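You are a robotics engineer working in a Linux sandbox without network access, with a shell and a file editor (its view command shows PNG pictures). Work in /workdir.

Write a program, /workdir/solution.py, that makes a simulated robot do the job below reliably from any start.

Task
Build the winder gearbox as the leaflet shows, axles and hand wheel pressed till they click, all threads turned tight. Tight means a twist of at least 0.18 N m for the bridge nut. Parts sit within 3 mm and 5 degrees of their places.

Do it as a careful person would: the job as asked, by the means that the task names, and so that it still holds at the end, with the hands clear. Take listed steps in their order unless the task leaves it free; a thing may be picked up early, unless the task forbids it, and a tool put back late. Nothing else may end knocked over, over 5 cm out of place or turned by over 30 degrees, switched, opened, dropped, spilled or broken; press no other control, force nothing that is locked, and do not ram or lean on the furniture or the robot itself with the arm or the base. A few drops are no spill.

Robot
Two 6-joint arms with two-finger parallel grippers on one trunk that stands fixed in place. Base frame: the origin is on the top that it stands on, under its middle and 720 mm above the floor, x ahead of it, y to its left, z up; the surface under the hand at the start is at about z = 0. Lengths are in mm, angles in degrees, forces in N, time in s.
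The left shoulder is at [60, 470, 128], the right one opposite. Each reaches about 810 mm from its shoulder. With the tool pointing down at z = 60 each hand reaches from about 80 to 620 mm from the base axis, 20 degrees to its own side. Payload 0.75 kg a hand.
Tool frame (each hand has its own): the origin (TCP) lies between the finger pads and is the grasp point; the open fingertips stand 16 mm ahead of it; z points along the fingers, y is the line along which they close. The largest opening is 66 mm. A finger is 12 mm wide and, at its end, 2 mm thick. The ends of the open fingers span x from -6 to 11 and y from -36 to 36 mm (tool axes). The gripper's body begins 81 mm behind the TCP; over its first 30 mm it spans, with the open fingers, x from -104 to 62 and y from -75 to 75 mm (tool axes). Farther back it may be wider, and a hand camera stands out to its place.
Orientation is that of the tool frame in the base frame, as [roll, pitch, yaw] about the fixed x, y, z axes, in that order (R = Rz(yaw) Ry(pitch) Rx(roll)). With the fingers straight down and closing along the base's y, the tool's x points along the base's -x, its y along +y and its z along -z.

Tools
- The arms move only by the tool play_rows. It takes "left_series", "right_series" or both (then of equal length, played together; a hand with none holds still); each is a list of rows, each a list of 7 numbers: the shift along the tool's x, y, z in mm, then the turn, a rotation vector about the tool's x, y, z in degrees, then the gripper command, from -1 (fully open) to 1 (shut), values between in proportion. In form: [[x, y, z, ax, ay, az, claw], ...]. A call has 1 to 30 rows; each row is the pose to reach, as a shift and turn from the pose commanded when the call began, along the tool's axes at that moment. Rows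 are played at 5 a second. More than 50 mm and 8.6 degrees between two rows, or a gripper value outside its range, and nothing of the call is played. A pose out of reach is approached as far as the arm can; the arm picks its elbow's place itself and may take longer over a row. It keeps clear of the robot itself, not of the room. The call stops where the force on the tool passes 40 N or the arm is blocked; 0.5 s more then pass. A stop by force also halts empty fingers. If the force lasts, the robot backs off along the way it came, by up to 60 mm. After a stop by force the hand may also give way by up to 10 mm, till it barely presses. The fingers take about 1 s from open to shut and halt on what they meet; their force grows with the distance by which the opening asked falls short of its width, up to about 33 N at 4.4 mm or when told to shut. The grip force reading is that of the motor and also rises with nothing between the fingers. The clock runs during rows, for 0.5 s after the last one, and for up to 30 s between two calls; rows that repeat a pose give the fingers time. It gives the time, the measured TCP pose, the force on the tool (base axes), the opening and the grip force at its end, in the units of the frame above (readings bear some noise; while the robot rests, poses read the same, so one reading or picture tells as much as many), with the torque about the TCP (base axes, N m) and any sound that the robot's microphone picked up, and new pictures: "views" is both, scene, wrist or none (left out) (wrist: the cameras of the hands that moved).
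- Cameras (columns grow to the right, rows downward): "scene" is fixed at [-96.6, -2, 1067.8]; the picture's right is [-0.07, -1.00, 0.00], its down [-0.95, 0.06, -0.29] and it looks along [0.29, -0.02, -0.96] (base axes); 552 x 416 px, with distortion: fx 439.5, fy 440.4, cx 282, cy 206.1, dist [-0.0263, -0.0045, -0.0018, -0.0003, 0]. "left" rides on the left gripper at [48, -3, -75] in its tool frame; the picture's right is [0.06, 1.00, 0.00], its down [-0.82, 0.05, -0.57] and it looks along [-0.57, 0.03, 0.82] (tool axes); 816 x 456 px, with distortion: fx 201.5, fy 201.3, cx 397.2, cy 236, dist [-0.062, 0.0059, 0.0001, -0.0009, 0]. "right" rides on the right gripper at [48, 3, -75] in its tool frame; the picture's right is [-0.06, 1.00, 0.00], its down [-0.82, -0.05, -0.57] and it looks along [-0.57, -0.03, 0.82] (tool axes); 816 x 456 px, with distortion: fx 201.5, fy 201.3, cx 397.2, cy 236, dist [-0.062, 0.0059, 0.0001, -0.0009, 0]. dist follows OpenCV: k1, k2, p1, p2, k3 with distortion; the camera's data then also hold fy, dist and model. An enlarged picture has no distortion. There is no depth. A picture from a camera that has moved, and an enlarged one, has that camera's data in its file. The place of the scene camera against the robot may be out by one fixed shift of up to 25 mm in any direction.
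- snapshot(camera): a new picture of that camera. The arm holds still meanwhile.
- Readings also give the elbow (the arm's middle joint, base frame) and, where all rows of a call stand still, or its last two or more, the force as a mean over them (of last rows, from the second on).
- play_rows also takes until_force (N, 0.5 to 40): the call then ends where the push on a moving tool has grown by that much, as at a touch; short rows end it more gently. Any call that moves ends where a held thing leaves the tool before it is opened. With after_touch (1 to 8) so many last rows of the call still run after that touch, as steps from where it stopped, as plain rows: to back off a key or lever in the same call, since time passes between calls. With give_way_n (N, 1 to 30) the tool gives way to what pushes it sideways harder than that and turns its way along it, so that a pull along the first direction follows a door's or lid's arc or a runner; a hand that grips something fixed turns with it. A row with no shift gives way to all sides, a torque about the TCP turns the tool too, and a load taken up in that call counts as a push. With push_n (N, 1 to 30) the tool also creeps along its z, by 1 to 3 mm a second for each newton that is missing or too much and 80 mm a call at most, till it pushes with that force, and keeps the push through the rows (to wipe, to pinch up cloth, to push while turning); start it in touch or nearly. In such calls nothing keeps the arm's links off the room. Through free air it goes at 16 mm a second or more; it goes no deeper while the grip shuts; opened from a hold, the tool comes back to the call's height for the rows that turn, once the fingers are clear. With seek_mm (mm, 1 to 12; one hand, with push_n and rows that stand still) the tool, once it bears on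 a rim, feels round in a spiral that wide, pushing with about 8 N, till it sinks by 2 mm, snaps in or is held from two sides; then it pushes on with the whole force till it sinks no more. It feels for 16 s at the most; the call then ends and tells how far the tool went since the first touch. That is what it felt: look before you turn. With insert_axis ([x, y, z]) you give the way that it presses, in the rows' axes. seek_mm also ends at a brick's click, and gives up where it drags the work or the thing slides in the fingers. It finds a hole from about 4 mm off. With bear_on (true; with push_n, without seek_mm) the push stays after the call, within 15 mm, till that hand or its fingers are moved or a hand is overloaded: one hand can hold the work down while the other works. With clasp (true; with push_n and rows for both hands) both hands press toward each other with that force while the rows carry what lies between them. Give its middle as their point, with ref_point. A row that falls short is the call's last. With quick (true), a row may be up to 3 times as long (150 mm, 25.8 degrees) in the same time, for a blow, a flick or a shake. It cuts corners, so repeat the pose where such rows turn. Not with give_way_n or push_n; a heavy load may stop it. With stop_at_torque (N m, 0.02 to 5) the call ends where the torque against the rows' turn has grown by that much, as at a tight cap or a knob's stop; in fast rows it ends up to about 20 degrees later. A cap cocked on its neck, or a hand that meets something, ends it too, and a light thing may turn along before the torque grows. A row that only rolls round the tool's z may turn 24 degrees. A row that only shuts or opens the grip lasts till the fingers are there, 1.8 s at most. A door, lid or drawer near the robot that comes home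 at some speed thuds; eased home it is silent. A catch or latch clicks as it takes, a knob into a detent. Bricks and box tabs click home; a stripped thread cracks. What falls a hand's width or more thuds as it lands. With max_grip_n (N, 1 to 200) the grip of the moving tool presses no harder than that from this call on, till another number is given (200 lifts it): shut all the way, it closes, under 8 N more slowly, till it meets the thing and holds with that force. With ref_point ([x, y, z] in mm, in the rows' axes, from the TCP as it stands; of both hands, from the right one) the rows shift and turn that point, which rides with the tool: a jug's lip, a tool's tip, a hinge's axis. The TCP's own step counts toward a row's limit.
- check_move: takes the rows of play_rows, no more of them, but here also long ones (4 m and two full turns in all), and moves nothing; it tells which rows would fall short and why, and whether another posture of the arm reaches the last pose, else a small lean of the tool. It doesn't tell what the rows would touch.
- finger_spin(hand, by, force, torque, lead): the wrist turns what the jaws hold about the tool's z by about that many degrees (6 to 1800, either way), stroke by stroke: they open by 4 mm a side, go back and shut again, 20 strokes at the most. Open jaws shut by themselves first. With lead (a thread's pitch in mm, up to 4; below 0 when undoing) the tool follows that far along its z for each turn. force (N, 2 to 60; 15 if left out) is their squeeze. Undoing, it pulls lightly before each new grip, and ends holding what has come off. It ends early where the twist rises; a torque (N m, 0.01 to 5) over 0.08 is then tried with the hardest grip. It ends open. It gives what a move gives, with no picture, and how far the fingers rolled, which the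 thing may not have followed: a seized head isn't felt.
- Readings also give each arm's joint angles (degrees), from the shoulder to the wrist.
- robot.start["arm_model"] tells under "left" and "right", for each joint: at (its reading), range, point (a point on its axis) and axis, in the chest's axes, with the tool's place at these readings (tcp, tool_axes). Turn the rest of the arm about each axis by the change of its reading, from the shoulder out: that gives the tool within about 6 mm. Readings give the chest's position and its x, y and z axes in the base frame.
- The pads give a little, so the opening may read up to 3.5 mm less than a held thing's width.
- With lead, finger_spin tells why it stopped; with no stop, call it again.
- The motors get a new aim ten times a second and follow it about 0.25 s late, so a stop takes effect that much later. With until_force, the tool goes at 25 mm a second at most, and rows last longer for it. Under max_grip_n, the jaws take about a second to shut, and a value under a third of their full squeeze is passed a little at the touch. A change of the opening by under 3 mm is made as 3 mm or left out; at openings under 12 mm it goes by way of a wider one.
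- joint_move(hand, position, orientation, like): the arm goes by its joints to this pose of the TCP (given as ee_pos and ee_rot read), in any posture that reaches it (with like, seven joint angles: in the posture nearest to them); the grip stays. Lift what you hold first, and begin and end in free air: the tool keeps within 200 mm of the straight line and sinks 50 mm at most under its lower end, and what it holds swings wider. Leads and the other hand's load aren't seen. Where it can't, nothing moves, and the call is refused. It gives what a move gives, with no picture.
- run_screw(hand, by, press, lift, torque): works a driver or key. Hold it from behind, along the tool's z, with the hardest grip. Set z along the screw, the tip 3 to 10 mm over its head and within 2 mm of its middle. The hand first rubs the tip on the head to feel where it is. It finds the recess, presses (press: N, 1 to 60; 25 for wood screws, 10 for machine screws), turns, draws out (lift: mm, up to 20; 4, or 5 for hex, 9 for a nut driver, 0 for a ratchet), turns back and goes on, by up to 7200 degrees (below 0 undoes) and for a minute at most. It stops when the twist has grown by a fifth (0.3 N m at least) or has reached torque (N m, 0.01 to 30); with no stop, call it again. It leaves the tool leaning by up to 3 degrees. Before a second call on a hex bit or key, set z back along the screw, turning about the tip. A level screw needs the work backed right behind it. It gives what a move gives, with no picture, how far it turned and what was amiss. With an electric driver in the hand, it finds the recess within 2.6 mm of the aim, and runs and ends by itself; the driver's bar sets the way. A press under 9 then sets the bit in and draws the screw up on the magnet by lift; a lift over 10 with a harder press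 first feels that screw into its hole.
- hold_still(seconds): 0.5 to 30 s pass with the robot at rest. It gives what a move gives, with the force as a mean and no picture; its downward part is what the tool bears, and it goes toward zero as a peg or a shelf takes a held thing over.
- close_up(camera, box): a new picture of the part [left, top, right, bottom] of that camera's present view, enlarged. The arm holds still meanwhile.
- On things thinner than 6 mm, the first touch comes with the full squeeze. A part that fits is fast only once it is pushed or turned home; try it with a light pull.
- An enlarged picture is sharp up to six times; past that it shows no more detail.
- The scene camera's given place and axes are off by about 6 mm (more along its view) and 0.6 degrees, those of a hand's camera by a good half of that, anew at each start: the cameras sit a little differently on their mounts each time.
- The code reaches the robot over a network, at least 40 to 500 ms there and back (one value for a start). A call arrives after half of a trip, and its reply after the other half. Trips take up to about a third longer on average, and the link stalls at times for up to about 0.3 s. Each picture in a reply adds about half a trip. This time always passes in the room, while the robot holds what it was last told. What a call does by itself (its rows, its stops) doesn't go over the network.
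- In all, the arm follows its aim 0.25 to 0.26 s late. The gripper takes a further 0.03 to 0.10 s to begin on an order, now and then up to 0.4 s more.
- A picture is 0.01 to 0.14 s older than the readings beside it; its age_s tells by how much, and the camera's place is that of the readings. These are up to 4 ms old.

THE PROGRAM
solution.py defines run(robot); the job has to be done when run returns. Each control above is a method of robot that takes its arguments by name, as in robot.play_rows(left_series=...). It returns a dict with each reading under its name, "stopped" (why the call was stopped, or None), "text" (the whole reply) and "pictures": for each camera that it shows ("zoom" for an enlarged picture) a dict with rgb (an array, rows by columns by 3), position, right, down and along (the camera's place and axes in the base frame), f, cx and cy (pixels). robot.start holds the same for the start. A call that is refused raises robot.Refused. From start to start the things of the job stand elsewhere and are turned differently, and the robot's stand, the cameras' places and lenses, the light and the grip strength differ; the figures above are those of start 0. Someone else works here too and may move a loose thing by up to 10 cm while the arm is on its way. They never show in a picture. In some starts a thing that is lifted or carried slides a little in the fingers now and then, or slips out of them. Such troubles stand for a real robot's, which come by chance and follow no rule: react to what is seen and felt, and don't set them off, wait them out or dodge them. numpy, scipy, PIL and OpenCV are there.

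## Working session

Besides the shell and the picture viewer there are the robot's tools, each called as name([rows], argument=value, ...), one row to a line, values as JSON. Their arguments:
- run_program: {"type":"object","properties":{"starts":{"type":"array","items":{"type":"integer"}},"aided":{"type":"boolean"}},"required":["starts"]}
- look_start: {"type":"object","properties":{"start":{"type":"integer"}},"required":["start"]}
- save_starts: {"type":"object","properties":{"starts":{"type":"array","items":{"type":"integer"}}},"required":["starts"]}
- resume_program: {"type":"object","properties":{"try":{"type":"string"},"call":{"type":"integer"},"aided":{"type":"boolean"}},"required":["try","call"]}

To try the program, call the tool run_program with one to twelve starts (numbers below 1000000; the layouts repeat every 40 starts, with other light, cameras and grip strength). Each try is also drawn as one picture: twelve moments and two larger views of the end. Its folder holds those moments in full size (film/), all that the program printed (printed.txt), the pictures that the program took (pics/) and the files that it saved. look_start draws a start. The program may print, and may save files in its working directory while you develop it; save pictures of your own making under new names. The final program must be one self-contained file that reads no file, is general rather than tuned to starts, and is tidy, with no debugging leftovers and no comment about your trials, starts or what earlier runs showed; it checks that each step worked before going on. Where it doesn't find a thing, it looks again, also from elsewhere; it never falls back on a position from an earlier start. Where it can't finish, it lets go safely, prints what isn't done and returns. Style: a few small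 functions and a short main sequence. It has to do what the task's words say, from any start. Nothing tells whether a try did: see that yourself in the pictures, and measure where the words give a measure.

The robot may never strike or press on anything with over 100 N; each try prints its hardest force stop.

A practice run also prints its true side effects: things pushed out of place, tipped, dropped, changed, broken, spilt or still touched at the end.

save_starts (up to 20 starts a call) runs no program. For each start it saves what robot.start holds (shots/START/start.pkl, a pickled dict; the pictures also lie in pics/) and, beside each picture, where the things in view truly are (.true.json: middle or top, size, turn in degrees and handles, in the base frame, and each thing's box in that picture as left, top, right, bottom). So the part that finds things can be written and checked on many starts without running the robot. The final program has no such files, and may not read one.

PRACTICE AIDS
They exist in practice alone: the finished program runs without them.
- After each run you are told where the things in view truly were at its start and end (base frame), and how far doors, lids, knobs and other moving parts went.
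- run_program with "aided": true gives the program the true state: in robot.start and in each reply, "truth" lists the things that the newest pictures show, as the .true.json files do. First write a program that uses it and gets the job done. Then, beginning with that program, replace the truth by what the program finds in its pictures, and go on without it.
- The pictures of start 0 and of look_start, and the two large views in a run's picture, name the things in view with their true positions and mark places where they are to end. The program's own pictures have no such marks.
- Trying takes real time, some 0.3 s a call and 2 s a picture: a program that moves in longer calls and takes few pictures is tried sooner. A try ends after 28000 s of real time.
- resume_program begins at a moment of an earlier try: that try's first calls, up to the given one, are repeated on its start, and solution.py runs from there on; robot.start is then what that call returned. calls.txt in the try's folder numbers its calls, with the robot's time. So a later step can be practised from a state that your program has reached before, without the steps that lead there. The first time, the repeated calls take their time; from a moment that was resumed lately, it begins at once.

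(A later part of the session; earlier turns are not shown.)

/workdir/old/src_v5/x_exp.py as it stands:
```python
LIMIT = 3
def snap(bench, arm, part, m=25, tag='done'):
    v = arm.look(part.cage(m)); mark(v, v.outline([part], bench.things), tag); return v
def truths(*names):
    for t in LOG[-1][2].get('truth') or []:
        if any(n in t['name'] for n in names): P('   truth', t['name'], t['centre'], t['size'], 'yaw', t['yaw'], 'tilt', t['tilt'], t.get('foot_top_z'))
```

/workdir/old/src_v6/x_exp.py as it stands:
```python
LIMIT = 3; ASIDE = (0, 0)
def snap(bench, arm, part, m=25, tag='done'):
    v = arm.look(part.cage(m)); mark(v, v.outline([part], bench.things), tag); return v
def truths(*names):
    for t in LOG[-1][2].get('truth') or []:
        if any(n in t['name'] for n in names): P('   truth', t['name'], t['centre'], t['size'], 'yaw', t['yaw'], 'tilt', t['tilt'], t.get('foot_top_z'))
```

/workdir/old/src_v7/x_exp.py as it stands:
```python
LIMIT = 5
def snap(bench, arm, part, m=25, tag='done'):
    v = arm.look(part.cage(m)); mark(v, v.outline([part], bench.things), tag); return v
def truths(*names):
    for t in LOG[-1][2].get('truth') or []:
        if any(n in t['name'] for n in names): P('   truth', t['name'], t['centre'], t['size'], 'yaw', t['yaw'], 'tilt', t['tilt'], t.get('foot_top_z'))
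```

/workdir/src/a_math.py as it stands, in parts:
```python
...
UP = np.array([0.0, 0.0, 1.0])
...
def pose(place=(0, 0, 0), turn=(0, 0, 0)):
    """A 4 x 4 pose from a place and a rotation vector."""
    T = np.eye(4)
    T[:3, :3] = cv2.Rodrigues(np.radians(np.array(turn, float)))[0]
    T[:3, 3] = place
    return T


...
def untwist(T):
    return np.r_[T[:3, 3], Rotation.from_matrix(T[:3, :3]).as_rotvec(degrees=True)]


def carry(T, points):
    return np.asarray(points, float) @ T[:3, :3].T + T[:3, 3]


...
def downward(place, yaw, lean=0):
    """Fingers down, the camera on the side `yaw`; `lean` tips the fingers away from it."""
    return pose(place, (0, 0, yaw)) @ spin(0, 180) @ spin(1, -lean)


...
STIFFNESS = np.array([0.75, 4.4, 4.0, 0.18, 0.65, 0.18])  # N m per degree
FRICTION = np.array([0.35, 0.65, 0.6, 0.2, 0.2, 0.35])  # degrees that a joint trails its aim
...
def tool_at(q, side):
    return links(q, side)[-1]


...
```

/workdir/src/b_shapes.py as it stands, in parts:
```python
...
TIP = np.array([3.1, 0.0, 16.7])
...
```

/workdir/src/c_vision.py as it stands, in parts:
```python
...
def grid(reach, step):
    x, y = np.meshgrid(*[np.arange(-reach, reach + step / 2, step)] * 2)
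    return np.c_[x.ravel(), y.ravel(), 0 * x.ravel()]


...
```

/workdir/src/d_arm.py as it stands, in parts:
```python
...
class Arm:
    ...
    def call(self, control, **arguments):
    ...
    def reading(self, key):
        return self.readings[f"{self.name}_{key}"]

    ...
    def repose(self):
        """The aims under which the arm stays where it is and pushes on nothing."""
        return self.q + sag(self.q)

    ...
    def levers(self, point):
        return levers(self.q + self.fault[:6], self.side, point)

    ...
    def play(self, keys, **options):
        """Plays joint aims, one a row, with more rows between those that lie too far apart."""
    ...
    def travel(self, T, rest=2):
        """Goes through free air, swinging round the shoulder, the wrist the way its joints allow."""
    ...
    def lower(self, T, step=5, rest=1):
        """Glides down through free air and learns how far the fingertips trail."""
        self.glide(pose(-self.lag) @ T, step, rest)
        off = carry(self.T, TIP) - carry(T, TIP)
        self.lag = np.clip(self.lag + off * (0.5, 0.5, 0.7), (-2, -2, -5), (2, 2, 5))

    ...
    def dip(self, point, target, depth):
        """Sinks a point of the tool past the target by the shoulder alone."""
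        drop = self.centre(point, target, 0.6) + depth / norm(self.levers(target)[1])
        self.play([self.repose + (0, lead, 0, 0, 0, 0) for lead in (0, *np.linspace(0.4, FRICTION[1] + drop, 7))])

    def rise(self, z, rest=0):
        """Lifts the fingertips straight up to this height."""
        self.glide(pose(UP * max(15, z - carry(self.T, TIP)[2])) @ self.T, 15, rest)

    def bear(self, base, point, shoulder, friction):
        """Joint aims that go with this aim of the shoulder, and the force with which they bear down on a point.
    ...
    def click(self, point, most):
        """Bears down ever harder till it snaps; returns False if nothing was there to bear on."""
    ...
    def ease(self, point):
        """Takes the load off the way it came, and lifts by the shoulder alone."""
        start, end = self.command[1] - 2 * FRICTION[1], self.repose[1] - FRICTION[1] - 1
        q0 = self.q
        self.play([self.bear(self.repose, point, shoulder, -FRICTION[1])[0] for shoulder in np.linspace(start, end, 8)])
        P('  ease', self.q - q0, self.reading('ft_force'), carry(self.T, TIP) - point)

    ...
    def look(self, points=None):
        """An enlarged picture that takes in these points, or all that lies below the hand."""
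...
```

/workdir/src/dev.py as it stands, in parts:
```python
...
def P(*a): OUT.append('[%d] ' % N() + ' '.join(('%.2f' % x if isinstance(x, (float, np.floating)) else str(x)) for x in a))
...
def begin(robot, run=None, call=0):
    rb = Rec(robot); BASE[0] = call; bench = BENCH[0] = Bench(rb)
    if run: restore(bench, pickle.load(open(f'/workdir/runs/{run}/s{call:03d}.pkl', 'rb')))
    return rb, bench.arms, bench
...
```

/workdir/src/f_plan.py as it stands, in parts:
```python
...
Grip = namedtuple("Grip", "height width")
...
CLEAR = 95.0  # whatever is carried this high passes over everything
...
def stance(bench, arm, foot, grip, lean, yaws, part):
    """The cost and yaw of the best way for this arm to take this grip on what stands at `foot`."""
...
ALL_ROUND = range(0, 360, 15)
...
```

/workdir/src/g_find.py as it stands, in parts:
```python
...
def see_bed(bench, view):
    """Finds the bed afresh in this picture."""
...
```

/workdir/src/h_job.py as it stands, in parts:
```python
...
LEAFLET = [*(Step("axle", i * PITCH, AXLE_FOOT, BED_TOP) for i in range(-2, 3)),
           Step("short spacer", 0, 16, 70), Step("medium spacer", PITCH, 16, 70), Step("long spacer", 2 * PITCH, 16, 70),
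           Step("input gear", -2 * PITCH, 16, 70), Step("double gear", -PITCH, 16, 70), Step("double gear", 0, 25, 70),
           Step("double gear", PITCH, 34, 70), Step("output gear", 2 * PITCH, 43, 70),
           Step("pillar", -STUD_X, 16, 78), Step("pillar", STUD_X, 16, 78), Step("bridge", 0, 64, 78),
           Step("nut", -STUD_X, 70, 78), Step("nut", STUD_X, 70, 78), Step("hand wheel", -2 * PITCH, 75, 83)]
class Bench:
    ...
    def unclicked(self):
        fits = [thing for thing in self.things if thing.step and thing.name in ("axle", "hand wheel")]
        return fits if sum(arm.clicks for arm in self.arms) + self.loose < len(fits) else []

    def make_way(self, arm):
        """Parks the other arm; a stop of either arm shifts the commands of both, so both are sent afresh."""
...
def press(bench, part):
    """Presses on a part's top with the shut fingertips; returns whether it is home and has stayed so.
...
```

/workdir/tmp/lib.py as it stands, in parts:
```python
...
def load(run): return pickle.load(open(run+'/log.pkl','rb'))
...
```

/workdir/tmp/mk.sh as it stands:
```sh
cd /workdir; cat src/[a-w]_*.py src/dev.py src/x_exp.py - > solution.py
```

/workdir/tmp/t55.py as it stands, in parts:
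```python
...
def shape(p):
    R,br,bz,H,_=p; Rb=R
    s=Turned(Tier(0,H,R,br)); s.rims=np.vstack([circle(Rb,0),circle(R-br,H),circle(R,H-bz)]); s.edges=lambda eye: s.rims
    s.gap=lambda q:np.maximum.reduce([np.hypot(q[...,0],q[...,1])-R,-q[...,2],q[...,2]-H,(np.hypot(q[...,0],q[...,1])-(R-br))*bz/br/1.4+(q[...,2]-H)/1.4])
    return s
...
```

```bash
cd /workdir && ls runs | tr '\n' ' '; python3 - <<'EOF'
import pickle
L=pickle.load(open('/workdir/runs/056_start11/log.pkl','rb'))
for n in (794,795): print(L[n-738][2]['text'][:1800]); print('-----')
EOF
```

```text
002_start1 004_start3 005_start0 006_start0 006_start2 006_start26 007_start2 007_start26 008_start1 008_start12 008_start21 008_start24 008_start27 008_start3 008_start39 008_start7 009_start21 010_start0 011_start0 012_start0 013_start0 014_start0 014_start2 014_start21 014_start26 015_start0 016_start0 017_start0 018_start0 019_start0 020_start0 021_start0 022_start0 023_start0 024_start0 025_start0 026_start0 027_start0 028_start0 029_start0 030_start0 031_start0 032_start0 033_start0 034_start0 035_start1 035_start12 035_start15 035_start21 035_start24 035_start3 035_start30 035_start39 035_start5 035_start8 036_start1 036_start12 036_start30 036_start8 037_start12 038_start12 039_start1 039_start12 039_start30 039_start8 040_start12 041_start12 042_start12 043_start12 044_start12 045_start12 046_start12 047_start12 048_start1 048_start2 048_start3 048_start4 048_start5 048_start6 048_start7 048_start8 049_start7 050_start2 051_start2 052_start1 052_start10 052_start11 052_start3 052_start4 052_start5 052_start7 052_start9 053_start11 054_start11 055_start11 056_start11 time: 1918.1
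left_ee_pos: [275.3, 87.4, 105.9]
left_ee_rot: [177.6, 0.0, 118.6]
left_ft_force: [-3.0, 6.1, 21.2]
left_mean force: [-2.3, 4.5, 21.68]
left_moment: [-0.14, -0.02, 0.04]
left_gripper_width: 0.0
left_finger_force: 21.6
left_joint angles: [61.7, 18.6, 0.0, 88.4, -2.5, 73.1, 1.0]
left_elbow: [132.0, 336.0, 393.1]
right_ee_pos: [243.7, -464.8, 233.9]
right_ee_rot: [178.5, 0.0, -178.1]
right_ft_force: [-0.2, -0.6, -0.1]
right_mean force: [0.54, 0.22, 0.11]
right_moment: [0.01, -0.05, -0.02]
right_gripper_width: 51.7
right_finger_force: 0.0
right_joint angles: [0.0, -33.3, 0.0, 119.1, 1.5, 94.3, -1.8]
right_elbow: [-55.1, -470.0, 410.9]
left joints allow a turn about the tool's z of: [170.0, -170.0]
chest position: [0.1, 0.1, 128.2]
chest axes: [[1.0, 0.0, 0.0002], [0.0, 1.0, 0.0001], [-0.0002, -0.0001, 1.0]]
heard: snap
-----
time: 1920.7
left_ee_pos: [275.5, 87.7, 112.1]
left_ee_rot: [177.5, 0.5, 118.6]
left_ft_force: [0.7, -0.7, -5.5]
left_moment: [-0.12, 0.02, 0.0]
left_gripper_width: 0.0
left_finger_force: 21.3
left_joint angles: [61.7, 18.0, 0.0, 88.2, -2.6, 73.4, 1.0]
left_elbow: [130.9, 339.0, 394.9]
right_ee_pos: [243.7, -464.8, 233.9]
right_ee_rot: [178.5, 0.0, -178.1]
right_ft_force: [1.0, -0.1, 0.1]
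right_moment: [-0.02, -0.05, 0.01]
right_gripper_width: 51.7
right_finger_force: 0.0
right_joint angles: [0.0, -33.3, 0.0, 119.1, 1.5, 94.3, -1.8]
right_elbow: [-55.1, -470.0, 410.9]
left joints allow a turn about the tool's z of: [170.0, -170.0]
chest position: [0.1, 0.1, 128.2]
chest axes: [[1.0, 0.0, 0.0], [0.0, 1.0, 0.0], [0.0, 0.0, 1.0]]
heard: pop
-----
```

```bash
cd /workdir && cat tmp/peck.txt tmp/press.sh tmp/wheel.sh | head -90; for r in 040 041 042 043 044 045 046 047; do echo == $r; grep -cE "heard: pop" runs/${r}_start12/out.txt; tail -12 runs/${r}_start12/out.txt | cut -c1-170; done; grep "=====" runs/052_start11/out.txt | cut -c1-110
```

```text
def axle_truth():
    return [(t['centre'],t['tilt']) for t in LOG[-1][2].get('truth') or [] if 'axle' in t['name'] and t['centre'][2]>39]
def levers(q, side, point):
    return np.array([np.cross(frame[:3, axis], point - frame[:3, 3]) for frame, axis in zip(links(q, side), (2, 1, 1, 0, 1, 2))]) * np.pi / 180
def centre(arm, part, target):
    o=[]; rest=arm.q+sag(arm.q); boost=np.zeros(2); last=None
    for k in range(8):
        J=levers(arm.q+arm.fault[:6], arm.side, part.place)[[1,3,4]]
        turn=np.linalg.solve(J.T, target-part.place); mm=turn[1:]*norm(J[1:],axis=1)
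        o.append('(%.1f %.1f)'%tuple(mm))
        if norm(mm)<0.5: break
        q=arm.q; aims=rest.copy(); act=abs(mm)>0.3
        if last is not None: boost=np.where(abs(q[3:5]-last)<0.05, boost+0.07, 0)*act
        aims[3:5]=(q+sag(q))[3:5]+act*(turn[1:]+np.sign(turn[1:])*(LEAD+boost)); last=q[3:5]
        arm.play([aims]*2)
    return o, turn[0], norm(J[0])
LEAD=np.array([0.1,0.1])
def peck(f, aside):
    arm, entry = f.arm, f.step.entry
    off = arm.lower(f.hand(entry + 5, aside), rest=2)
    target=carry(f.hand(entry, aside)@f.part.at,(0,0,0))
    o,turn,lever=centre(arm,f.part,target)
    q0=arm.q; base=q0+sag(q0); 
    def e(): return '(%.1f %.1f %.1f F%.0f)'%(*(f.part.place-target),arm.reading('ft_force')[2])
    dip=turn+5/lever
    arm.play([base]+[base+np.eye(6)[1]*a for a in np.linspace(0.4,0.75+dip,6)]+[base+np.eye(6)[1]*(0.75+dip)])
    P('peck', np.array(aside), off, ' '.join(o), 'IN' if f.height<entry-2.5 else 'no', e(), (arm.q-q0)[:5], axle_truth())
    arm.glide(pose(UP*8)@arm.T, step=4, rest=0)
    arm.glide(f.hand(entry + 18, aside), rest=1)
sh /workdir/tmp/mk.sh <<EOF
@guarded
def run(robot):
    rb, arms, bench = begin(robot, '044_start12', 815); BASE[0] = 800
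    arm, part = arms[0], bench.things[-1]
    arm.astray = True
    def top(above=0): return carry(part.T, UP * (part.shape.height + above))
    yaw, lean, E = 105, ${2:-3.5}, TIP + (${3:-5}, 0, 0)
    def at(p): return downward(p, yaw, lean) @ pose(-E)
    arm.opening = 0
    arm.travel(at(top(35)), rest=4)
    see_bed(bench, arm.look(carry(bench.bed.T, grid(42, 84) + (part.at[0, 3], 0, 40))))
    H = downward((0, 0, 0), yaw)
    for off in $1:
        off = H[:3, :3] @ np.r_[off, 0]
        arm.lower(at(top(20) + off))
        arm.lower(at(top(6) + off), rest=2)
        arm.centre(E, top() + off, 0.6)
        arm.click(top() + off, 21)
        P('RES', (carry(arm.T, E) - top()) @ H[:3, :3], 'tilt', np.degrees(arm.T[2, :2]), arm.reading('ft_force'), arm.pops)
        arm.ease(top() + off)
        if arm.pops: break
    arm.rise(130)
EOF
sh /workdir/tmp/mk.sh <<EOF
@guarded
def run(robot):
    global LIMIT, ASIDE; LIMIT = 0; ASIDE = $1
    rb, arms, bench = begin(robot, '040_start12', 750)
    bench.rests = [Thing('rest', pose((315.5, 32.3, 0), (0, 0, -75)))]
    install(bench, LEAFLET[-1]); snap(bench, arms[0], bench.things[-1]); press(bench, bench.things[-1]); snap(bench, arms[0], bench.things[-1]); P('DONE')
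EOF
== 040
3
         ~^^^^^^^
  File "solution.py", line 1412, in run
    survey(bench); build(bench); P('DONE')
                   ~~~~~^^^^^^^
  File "solution.py", line 1315, in build
    click_home(bench)
    ~~~~~~~~~~^^^^^^^
  File "solution.py", line 1294, in click_home
    raise Trouble("an axle or the hand wheel does not click")
<run_path>.Trouble: an axle or the hand wheel does not click

[1222] ===== end t 2139.70
== 041
1
[777] drop [-0.3  -0.12  3.87 -0.27  0.39] F [-2.9, -3.8, -1.3] w 40.60
[782]   fit see_bed 382 0.63 [-0.53 -0.09 -0.04  0.04]
[782]   bed 0.87
[782] seated 0.81
[783] press hand wheel -72.70 left 105
[786]   fit see_bed 297 0.73 [0.94 0.76 0.15 0.22]
[786]   bed 0.90
[788]   centre [0.5  0.05]
[793] heard: snap
[793] click 1 16 [-0.4, 0.8, 19.9] [-0.09 -0.97 -0.53]
[796] DONE
[796] ===== end t 1450.50
== 042
1
[784] heard: pop
[788]   fit see_bed 640 0.75 [ 0.35  0.34 -0.16  0.01]
[788]   bed 0.86
[788] seated 0.84
[789] press hand wheel -72.70 left 105
[791]   fit see_bed 286 0.76 [-0.01 -0.21  0.14 -0.01]
[791]   bed 0.90
[793]   centre [ 0.22 -0.4 ]
[798] heard: snap
[798] click 1 16 [-1.3, 6.4, 19.1] [-0.22 -0.03 -0.38]
[801] DONE
[801] ===== end t 1454.10
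== 043
0
    reply = getattr(self.robot, control)(**arguments)
  File "solution.py", line 1362, in f
    try: r = getattr(s.r, n)(**k)
             ~~~~~~~~~~~~~~~^^^^^
           ~~~~~~~~~~~~^^
Refused: row 1 steps farther than a row can; nothing moved

[803] ===== end t 1440.50
== 044
1
[799]   fit see_bed 578 0.67 [ 0.04  0.02 -0.18 -0.02]
[799]   bed 0.85
[799] seated 0.84
[800] press hand wheel -72.70 left 105
[802]   fit see_bed 289 0.82 [ 0.47 -0.1   0.13  0.05]
[802]   bed 0.89
[804]   centre [ 0.53 -0.18]
[807] heard: pop
[808] heard: snap
[812] click 0 28 [2.0, -1.7, 33.7] [-0.1  -1.78 -0.5 ]
[815] DONE
[815] ===== end t 1479.20
== 045
1
[844]   bear 2.05 [ 0.    0.04 -0.03 -0.01 -0.11  0.01] [-0.3, 2.8, 4.6] [0.12, 0.06, -0.01] [ 1.51 -0.5  -0.46]
[845]   bear 5.72 [ 0.   -0.06  0.04 -0.01 -0.08  0.01] [-1.2, 2.4, 10.0] [0.13, 0.02, 0.05] [ 1.51 -0.63 -0.27]
[846]   bear 10.54 [ 0.01  0.01 -0.01 -0.    0.    0.01] [-0.5, 1.0, 14.4] [0.15, -0.01, 0.05] [ 1.61 -0.63 -0.27]
[847]   bear 14.60 [ 0.    0.01  0.01 -0.   -0.02  0.  ] [-1.9, 1.9, 17.2] [0.17, 0.01, 0.04] [ 1.61 -0.63 -0.37]
[848] heard: pop
[848]   bear 18.66 [-0.01  0.02 -0.02  0.    0.01 -0.01] [0.1, 0.0, 24.0] [0.36, 0.08, 0.07] [ 1.61 -0.73 -0.37]
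[849]   bear 22.61 [0. 0. 0. 0. 0. 0.] [0.6, -0.9, 26.9] [0.4, 0.09, 0.05] [ 1.61 -0.73 -0.37]
[850]   bear 26.75 [ 0.01 -0.02  0.02 -0.   -0.01  0.01] [-2.5, 2.4, 26.0] [0.04, -0.11, 0.03] [ 1.61 -0.63 -0.37]
[851]   bear 31.07 [-0.11  0.01  0.    0.21 -0.04 -0.09] [-0.8, 0.7, 33.9] [0.4, 0.01, -0.03] [ 1.68 -0.72 -0.46]
[851] click 0 31.07 [-0.8, 0.7, 33.9] [ 1.68 -0.72 -0.46]
[852]   ease [ 0.05 -1.29  0.01 -0.04  0.08  0.06] [1.7, -6.1, -1.9] [ 2.01 -1.07  7.91]
[853] ===== end t 1525.00
== 046
1
[860]   bear 4.19 [ 0.04  0.07  0.12 -0.01 -0.18  0.04] [0.0, -1.3, 3.4] [0.13, 0.06, 0.08] [ 1.39 -5.14  2.3 ]
[861]   bear 7.56 [ 0.02  0.31  0.09 -0.05  0.11  0.04] [-0.8, 2.0, 5.7] [-0.04, -0.01, 0.08] [ 0.93 -4.09 -0.17]
[862]   bear 8.05 [-0.    0.05 -0.05  0.01  0.1  -0.01] [-3.0, 5.4, 8.6] [-0.02, -0.01, 0.03] [ 0.92 -3.96 -0.26]
[863]   bear 11.65 [-0.01  0.02 -0.02  0.    0.   -0.01] [-2.7, 4.4, 14.1] [0.04, -0.1, 0.02] [ 0.92 -4.06 -0.26]
[864]   bear 15.64 [-0.01  0.02 -0.02  0.    0.   -0.01] [0.0, -1.4, 20.8] [0.33, 0.02, 0.0] [ 0.92 -4.16 -0.26]
[865]   bear 19.64 [ 0.01 -0.02  0.02 -0.   -0.    0.01] [0.7, -0.1, 21.5] [0.24, 0.03, -0.02] [ 0.92 -4.06 -0.26]
[866]   bear 24.01 [-0.01 -0.01  0.03  0.01  0.08 -0.02] [-0.3, 2.9, 25.3] [0.27, 0.07, -0.03] [ 0.72 -3.63 -0.35]
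[866] click 0 24.01 [-0.3, 2.9, 25.3] [ 0.72 -3.63 -0.35]
[866] RES [ 5.8  -0.23  0.6 ] tilt [-2.89 -0.03] [-0.3, 2.9, 25.3] 0
[867] heard: pop
[867]   ease [ 0.05 -1.2   0.14 -0.03 -0.04  0.05] [1.2, -2.4, -3.4] [ 0.94 -3.65  6.75]
[868] ===== end t 1547.00
== 047
1
[842]   bear 4.10 [-0.    0.11  0.2   0.   -0.31 -0.1 ] [-0.4, -1.0, 3.0] [0.1, 0.09, 0.0] [ 1.03 -5.32  3.47]
[843]   bear 6.86 [ 0.05  0.47  0.07 -0.07 -0.13  0.09] [0.3, -0.5, 5.6] [0.15, 0.07, -0.03] [ 1.05 -5.11  0.  ]
[844]   bear 5.38 [-0.01  0.02 -0.02  0.    0.01 -0.01] [-1.6, 3.9, 8.5] [0.07, 0.01, -0.02] [ 1.05 -5.21  0.  ]
[845]   bear 9.29 [ 0.01 -0.01  0.04 -0.01 -0.13  0.02] [-0.9, 0.7, 13.3] [0.26, 0.05, 0.05] [ 1.15 -5.44 -0.1 ]
[846] heard: pop
[846]   bear 13.54 [0. 0. 0. 0. 0. 0.] [-1.6, 2.4, 16.9] [0.09, -0.05, 0.03] [ 1.15 -5.44 -0.1 ]
[847]   bear 17.65 [-0.    0.   -0.01  0.01  0.11 -0.01] [-0.7, 3.2, 20.2] [0.26, 0.03, -0.02] [ 1.05 -5.11 -0.1 ]
[848]   bear 21.70 [-0.01  0.    0.02  0.   -0.02 -0.01] [0.2, 1.4, 22.4] [0.3, 0.06, 0.0] [ 0.95 -5.11 -0.2 ]
[848] click 0 21.70 [0.2, 1.4, 22.4] [ 0.95 -5.11 -0.2 ]
[848] RES [-3.19 -0.41  0.51] tilt [-3.6  -0.02] [0.2, 1.4, 22.4] 1
[849]   ease [ 0.01 -1.26  0.2   0.01  0.15 -0.01] [-0.7, -1.1, -4.7] [ 0.67 -4.16  7.11]
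[850] ===== end t 1521.40
[67] ===== Step(name='axle', x=72.7, z=6.0, entry=16.0) t 197.60
[75] ===== held t 214.10
[106] ===== Step(name='axle', x=36.35, z=6.0, entry=16.0) t 269.40
[114] ===== held t 287.40
[138] ===== Step(name='axle', x=0.0, z=6.0, entry=16.0) t 329.00
[146] ===== held t 348.40
[171] ===== Step(name='axle', x=-36.35, z=6.0, entry=16.0) t 393.80
[179] ===== held t 413.60
[194] ===== Step(name='axle', x=-72.7, z=6.0, entry=16.0) t 443.90
[202] ===== held t 461.40
[217] ===== Step(name='short spacer', x=0, z=16, entry=70) t 492.10
[225] ===== held t 509.30
[237] ===== Step(name='medium spacer', x=36.35, z=16, entry=70) t 531.90
[245] ===== held t 549.20
[255] ===== click t 571.10
[267] ===== Step(name='long spacer', x=72.7, z=16, entry=70) t 602.20
[276] ===== held t 622.80
[294] ===== click t 656.10
[305] ===== Step(name='input gear', x=-72.7, z=16, entry=70) t 685.60
[330] ===== held t 745.30
[341] ===== Step(name='double gear', x=-36.35, z=16, entry=70) t 765.60
[350] ===== held t 787.90
[364] ===== click t 816.60
[376] ===== Step(name='double gear', x=0, z=25, entry=70) t 848.90
[406] ===== Step(name='double gear', x=0, z=25, entry=70) t 924.50
[414] ===== held t 958.80
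[431] ===== Step(name='double gear', x=36.35, z=34, entry=70) t 991.10
[439] ===== held t 1011.40
[454] ===== click t 1041.50
[469] ===== Step(name='output gear', x=72.7, z=43, entry=70) t 1069.70
[477] ===== held t 1087.00
[495] ===== click t 1119.80
[507] ===== Step(name='pillar', x=-115.0, z=16, entry=78) t 1142.90
[516] ===== held t 1163.50
[526] ===== Step(name='pillar', x=115.0, z=16, entry=78) t 1182.70
[551] ===== held t 1246.60
[568] ===== Step(name='bridge', x=0, z=64, entry=78) t 1276.30
[576] ===== held t 1293.00
[586] ===== Step(name='nut', x=-115.0, z=70, entry=78) t 1310.10
[595] ===== held t 1332.50
[657] ===== Step(name='nut', x=115.0, z=70, entry=78) t 1535.80
[683] ===== held t 1610.20
[738] ===== Step(name='hand wheel', x=-72.7, z=75, entry=83) t 1799.30
[764] ===== held t 1867.20
[779] ===== click t 1890.60
[901] ===== end t 2117.10
```

```bash
cd /workdir && for r in 053 054 055; do echo == $r; grep -vE "fit |  bed|centre|leaning" runs/${r}_start11/out.txt | cut -c1-150 | tail -48; done
```

```text
== 053
[745] levers [ 3.   -2.14]
[747] F 0 lag [ 0.53  0.8   0.06 -0.44  0.35  0.16] tip [-8.1  -5.18 61.22]
[748] heard: pop
[749] F 0.40 lag [ 0.12  0.76  0.07 -0.31  0.25  0.39] tip [-7.47 -4.88 60.94]
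[751] F 0.80 lag [-0.06  0.72  0.13 -0.75  0.24  0.4 ] tip [-7.34 -4.9  60.82]
[753] F 1.20 lag [-0.32  0.74  0.13 -0.98  0.34  0.38] tip [-7.36 -4.88 60.84]
[755] F 1.60 lag [-0.56  0.76  0.1  -1.22  0.48  0.27] tip [-7.37 -4.77 60.76]
[757] F 2 lag [-0.84  0.77  0.14 -1.34  0.71  0.29] tip [-8.16 -4.73 60.91]
[759] F 2.50 lag [-1.17  0.78  0.14 -1.58  0.78  0.22] tip [-8.05 -4.51 60.93]
[761] F 3 lag [-1.44  0.84  0.11 -1.91  0.91  0.22] tip [-8.02 -4.19 61.04]
[763] F 4 lag [-1.94  0.9   0.14 -2.19  0.73  0.18] tip [-7.48 -1.57 61.57]
[765] F 5 lag [-2.37  0.99  0.06 -1.74  0.78  0.11] tip [-8.29  3.93 61.78]
[767] F 6 lag [ 0.63  0.95 -0.4  -0.28  0.94  0.06] tip [-15.54  39.06  59.59]
[773] levers [ 3. -2.]
[775] F 0 lag [ 0.64  0.59 -0.13 -0.05  0.37  0.26] tip [-3.1  10.97 58.44]
[777] F 0.40 lag [ 0.75  0.53 -0.17  0.03  0.32  0.28] tip [-2.51  9.38 57.91]
[779] F 0.80 lag [ 0.81  0.57 -0.25  0.06  0.13  0.36] tip [-1.15  7.46 57.96]
[781] F 1.20 lag [ 0.98  0.55 -0.24  0.44  0.05  0.36] tip [-1.19  7.26 57.96]
[783] F 1.60 lag [ 1.19  0.51 -0.22  0.83 -0.02  0.39] tip [-1.38  7.29 57.86]
[785] F 2 lag [ 1.5   0.52 -0.24  0.88 -0.    0.33] tip [-1.62  6.97 57.95]
[787] F 2.50 lag [ 1.81  0.55 -0.25  1.09  0.04  0.39] tip [-2.03  6.37 58.25]
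[789] F 3 lag [ 2.16  0.58 -0.28  0.92  0.08  0.5 ] tip [-2.15  4.85 58.61]
[791] F 4 lag [ 2.62  0.52 -0.16  1.13  0.04  0.53] tip [-2.64  1.82 59.09]
[793] F 5 lag [ 2.19  0.57 -0.22  0.89  0.38  0.3 ] tip [-1.07 -9.47 59.69]
[795] F 6 lag [ 2.57  0.53 -0.23  0.88  0.72  0.24] tip [ -1.85 -13.97  59.9 ]
[798] ===== end t 1883.40
== 054
[907] ===== end t 2052.60
== 055
[741] after travel [-0.27  1.13 -0.86 -0.11  0.33  0.06]
[745] first mid [ 0.28  0.3  -0.46 -0.1   0.45  0.3 ] [ 0.39  0.34 -0.45 -0.1   0.39  0.46] half [0.28 0.58 0.37 0.16 0.09 0.23]
[749] second mid [ 0.51  0.36 -0.52 -0.1   0.49  0.29] [ 0.51  0.26 -0.34 -0.15  0.51  0.5 ] half [0.3  0.68 0.54 0.13 0.21 0.24]
[781] after wiggle [ 0.49  0.35 -0.28 -0.21  0.62  0.33]
[785] third mid [ 0.55  0.18 -0.46 -0.14  0.41  0.48] [ 0.37  0.06 -0.16 -0.2   0.24  0.3 ] half [ 0.22  0.65  0.31  0.13 -0.09  0.05]
[786] after jump [ 0.35  0.6  -0.28 -0.01  0.09  0.05]
[790] fourth mid [ 0.02  0.16  0.07 -0.06 -0.08  0.07] [ 0.11  0.05  0.16 -0.2  -0.12  0.17] half [0.19 0.72 0.58 0.13 0.23 0.08]
[810] after holds [ 0.07  0.47  0.02 -0.01 -0.09  0.06]
[814] fifth mid [ 0.03  0.14  0.06 -0.01 -0.14 -0.03] [ 0.06  0.25 -0.15  0.05 -0.01  0.1 ] half [0.21 0.75 0.59 0.13 0.17 0.1 ]
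[816] after travel [-0.19  1.06 -0.8   0.1   0.23  0.3 ]
[820] sixth mid [-0.05  0.17 -0.12  0.03  0.16 -0.2 ] [-0.06  0.12 -0.09 -0.11  0.12  0.  ] half [0.25 0.73 0.48 0.23 0.12 0.17]
[821] after jump [ 0.18  0.88 -0.58  0.2   0.3   0.16]
[825] seventh mid [-0.06  0.29 -0.27  0.04  0.09 -0.16] [ 0.02  0.09 -0.07 -0.01  0.08  0.02] half [0.21 0.61 0.39 0.24 0.02 0.18]
[825] ===== end t 1965.90
```

```bash
cd /workdir && ls runs/054_start11 | head -30; cat runs/054_start11/out.txt | head -20; cat runs/054_start11/solution.py 2>/dev/null | tail -40; grep -n "heard" runs/054_start11/calls.txt | tail; sed -n 1,8p runs/054_start11/calls.txt | cut -c1-200
```

```text
D.pkl
calls.txt
film
film.png
log.pkl
out.txt
pics
printed.txt
s907.pkl
solution.py
views.pkl
[907] ===== end t 2052.60
    v = _look(self, points); import sys
    VIEWS.append(dict(n=N(), who=sys._getframe(1).f_code.co_name, side=self.side, T=v.T, tool=self.T, q=self.q, width=self.width, f=v.f, centre=v.centre, state=dump(BENCH[0]) if BENCH[0] else None, truth=LOG[-1][2].get('truth'))); return v
Arm.look = look
def guarded(f):
    def run(robot):
        try: f(robot)
        except Exception: P(traceback.format_exc()[-900:])
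        finally:
            if BENCH[0]: checkpoint(BENCH[0], 'end')
            save()
    return run
GL=[]; _glide=Arm.glide
def glide(self, T, step=10, rest=2, **o):
    q0=self.q; c0=self.command; goal=self.aim(T)
    try: _glide(self, T, step, rest, **o)
    finally: GL.append(dict(n=N(), side=self.side, q0=q0, c0=c0, goal=goal, c=self.command, q=self.q, step=step, rest=rest, F=self.reading('ft_force'))); pickle.dump(GL, open('gl.pkl','wb'))
Arm.glide=glide
LIMIT = 7
def snap(bench, arm, part, m=25, tag='done'):
    v = arm.look(part.cage(m)); mark(v, v.outline([part], bench.things), tag); return v
def truths(*names):
    for t in LOG[-1][2].get('truth') or []:
        if any(n in t['name'] for n in names): P('   truth', t['name'], t['centre'], t['size'], 'yaw', t['yaw'], 'tilt', t['tilt'], t.get('foot_top_z'))
@guarded
def run(robot):
    rb, arms, bench = begin(robot, '052_start11', 738)
    gear = next(t for t in bench.things if t.name == 'input gear'); arm = arms[0]
    bench.make_way(arm); arm.opening = 0
    top = lambda z: carry(gear.T, UP * (z - 16))
    arm.travel(hand_at(top(110), 120), rest=4)
    D = []
    def rec(tag):
        D.append((tag, arm.command.copy(), arm.q, arm.reading('joint angles'), arm.reading('ft_force'), arm.reading('moment'), arm.readings['time']))
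    for i in range(6):
        arm.play([arm.command] * (1, 1, 2, 5, 10, 10)[i]); rec(-1)
    c0 = arm.command.copy()
    for j, amp in ((4, 0.8), (3, 0.8), (2, 1.5), (0, 1.0), (1, 1.5)):
        for s in np.r_[np.arange(1, 9), np.arange(7, -9, -1), np.arange(-7, 1)] / 8:
            arm.play([c0 + np.eye(6)[j] * amp * s] * 2); rec(j)
    pickle.dump(D, open('D.pkl', 'wb'))
1 1.0 s joint_move
2 5.0 s play_rows
3 6.4 s joint_move
4 8.7 s play_rows
5 9.1 s close_up
6 13.4 s play_rows
7 13.9 s close_up
8 14.8 s close_up
```

```bash
cd /workdir && cat > tmp/x_rel.py <<'EOF'
def setup(bench, part, lean=0, point=TIP):
    top = lambda above=0: carry(part.T, UP * (part.shape.height + above))
    _, yaw, arm = min(((*stance(bench, arm, top(), Grip(0, 0), lean, ALL_ROUND, part), arm) for arm in bench.arms), key=first)
    hand = lambda above: downward(top(above), yaw, lean) @ pose(-point)
    bench.make_way(arm); arm.opening = 0; arm.astray = True
    arm.travel(hand(35), rest=4)
    see_bed(bench, arm.look(carry(bench.bed.T, grid(42, 84) + (part.at[0, 3], 0, 40))))
    arm.lower(hand(20)); arm.lower(hand(5), rest=2)
    return arm, top, hand
def lead(arm, point): return np.degrees(arm.levers(point)) @ UP / -1000 / STIFFNESS
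E = np.eye(6)
def L0(arm, p, F): arm.snapped = False; arm.click(p, F)
def L1(arm, p, F):
    base = arm.repose
    arm.play([base + E[1] * FRICTION[1] + lead(arm, p) * F * s for s in (0.2, 0.4, 0.6, 0.8, 1, 1)])
def R0(arm, p): arm.ease(p)
def R1(arm, p): arm.play([arm.repose - E[1] * 2] * 3)
def raw(arm, aims, **o):
    origin = inv(tool_at(arm.command, arm.side))
    rows = [[*untwist(origin @ tool_at(q, arm.side)).tolist(), 1 - arm.opening / 33] for q in aims]
    arm.call('play_rows', **{arm.name + '_series': rows}, views='none', **o); arm.command = aims[-1]
def R2(arm, p): raw(arm, [arm.repose - E[1] * 10] * 3, quick=True)
def R3(arm, p):
    start, end = arm.command[1] - 2 * FRICTION[1], arm.repose[1] - FRICTION[1] - 1
    arm.play([arm.bear(arm.repose - E[4] * 0.25, p, s, -FRICTION[1])[0] for s in np.linspace(start, end, 8)])
def trial(bench, part, plans, n, F=26, lean=0, point=TIP, stop=False):
    arm, top, hand = setup(bench, part, lean, point); tally = {}
    for i in range(n):
        for L, R in plans:
            if carry(arm.T, point)[2] - top()[2] > 9: arm.lower(hand(15)); arm.lower(hand(5), rest=2)
            arm.dip(point, top(1.5), 0)
            p0, q0 = arm.pops, arm.q
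            L(arm, top(), F); p1, q1 = arm.pops, arm.q
            off, f, m = carry(arm.T, point) - top(), arm.reading('ft_force'), arm.reading('moment')
            R(arm, top()); p2 = arm.pops
            key = L.__name__ + R.__name__; t = tally.setdefault(key, [0, 0, 0]); t[0] += 1; t[1] += p1 - p0; t[2] += p2 - p1
            P('RES', key, 'pops', p1 - p0, p2 - p1, 'off', off, 'F', f, m, 'dq', (q1 - q0)[:5], (arm.q - q1)[:5])
            if p2 > p0:
                if stop: P('TALLY', tally); return
                arm.rise(CLEAR + 15)
                for k in range(4):
                    if bench.unclicked(): press(bench, part)
                arm, top, hand = setup(bench, part, lean, point)
    P('TALLY', tally)
EOF
(cat tmp/x_rel.py; cat <<'EOF'
@guarded
def run(robot):
    rb, arms, bench = begin(robot, '052_start11', 217)
    part = next(t for t in bench.things if t.step == LEAFLET[0])
    trial(bench, part, [(L1, R0), (L1, R1), (L1, R2), (L1, R3), (L0, R0), (L0, R2)], 10)
EOF
) | sh tmp/mk.sh
```

```text
(no output)
```

resume_program(try="052_start11", call=217)

```text
start 11: the program ran to its end; ended at 2289 s after 978 calls; force stops 0; side effects: none; picture: runs/057_start11/film.png
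truly, at the start (base frame, mm): gearbox bed middle [259.0, 16.0, 39.0], turned -95.0 degrees; short spacer middle [131.0, 115.0, 4.0], turned 46.0 degrees; medium spacer middle [124.0, 254.0, 9.0], turned -97.0 degrees; long spacer middle [166.0, 318.0, 13.0], turned -7.0 degrees; input gear middle [272.0, -182.0, 34.0], turned 105.0 degrees; double gear middle [193.0, -171.0, 9.0], turned -115.0 degrees; double gear middle [292.0, -497.0, 9.0], turned 39.0 degrees; double gear middle [98.0, -216.0, 9.0], turned -129.0 degrees; output gear middle [368.0, -351.0, 10.0], turned -104.0 degrees; pillar middle [224.0, 257.0, 24.0], turned -29.0 degrees; pillar middle [176.0, 257.0, 24.0], turned 68.0 degrees; gearbox bridge middle [355.0, -43.0, 15.0], turned -97.0 degrees; gear axle middle [348.0, 328.0, 38.0], turned -71.0 degrees; gear axle middle [360.0, 292.0, 38.0], turned -71.0 degrees; gear axle middle [373.0, 256.0, 38.0], turned -71.0 degrees; gear axle middle [385.0, 220.0, 38.0], turned -71.0 degrees
truly, at the end (base frame, mm): gearbox bed middle [259.0, 16.0, 39.0], turned -95.0 degrees; short spacer middle [131.0, 115.0, 4.0], turned 46.0 degrees; medium spacer middle [124.0, 254.0, 9.0], turned -97.0 degrees; long spacer middle [166.0, 318.0, 13.0], turned -7.0 degrees; input gear middle [272.0, -182.0, 34.0], turned 105.0 degrees; double gear middle [193.0, -171.0, 9.0], turned -115.0 degrees; double gear middle [292.0, -497.0, 9.0], turned 39.0 degrees; double gear middle [98.0, -216.0, 9.0], turned -129.0 degrees; output gear middle [368.0, -351.0, 10.0], turned -104.0 degrees; pillar middle [224.0, 257.0, 24.0], turned -29.0 degrees; pillar middle [176.0, 257.0, 24.0], turned 68.0 degrees; gearbox bridge middle [355.0, -43.0, 15.0], turned -97.0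 degrees; gear axle middle [253.0, -56.0, 38.0], turned -90.0 degrees; gear axle middle [256.0, -20.0, 38.0], turned -73.0 degrees; gear axle middle [259.0, 16.0, 38.0], turned 26.0 degrees; gear axle middle [262.0, 53.0, 38.0], turned 18.0 degrees
```

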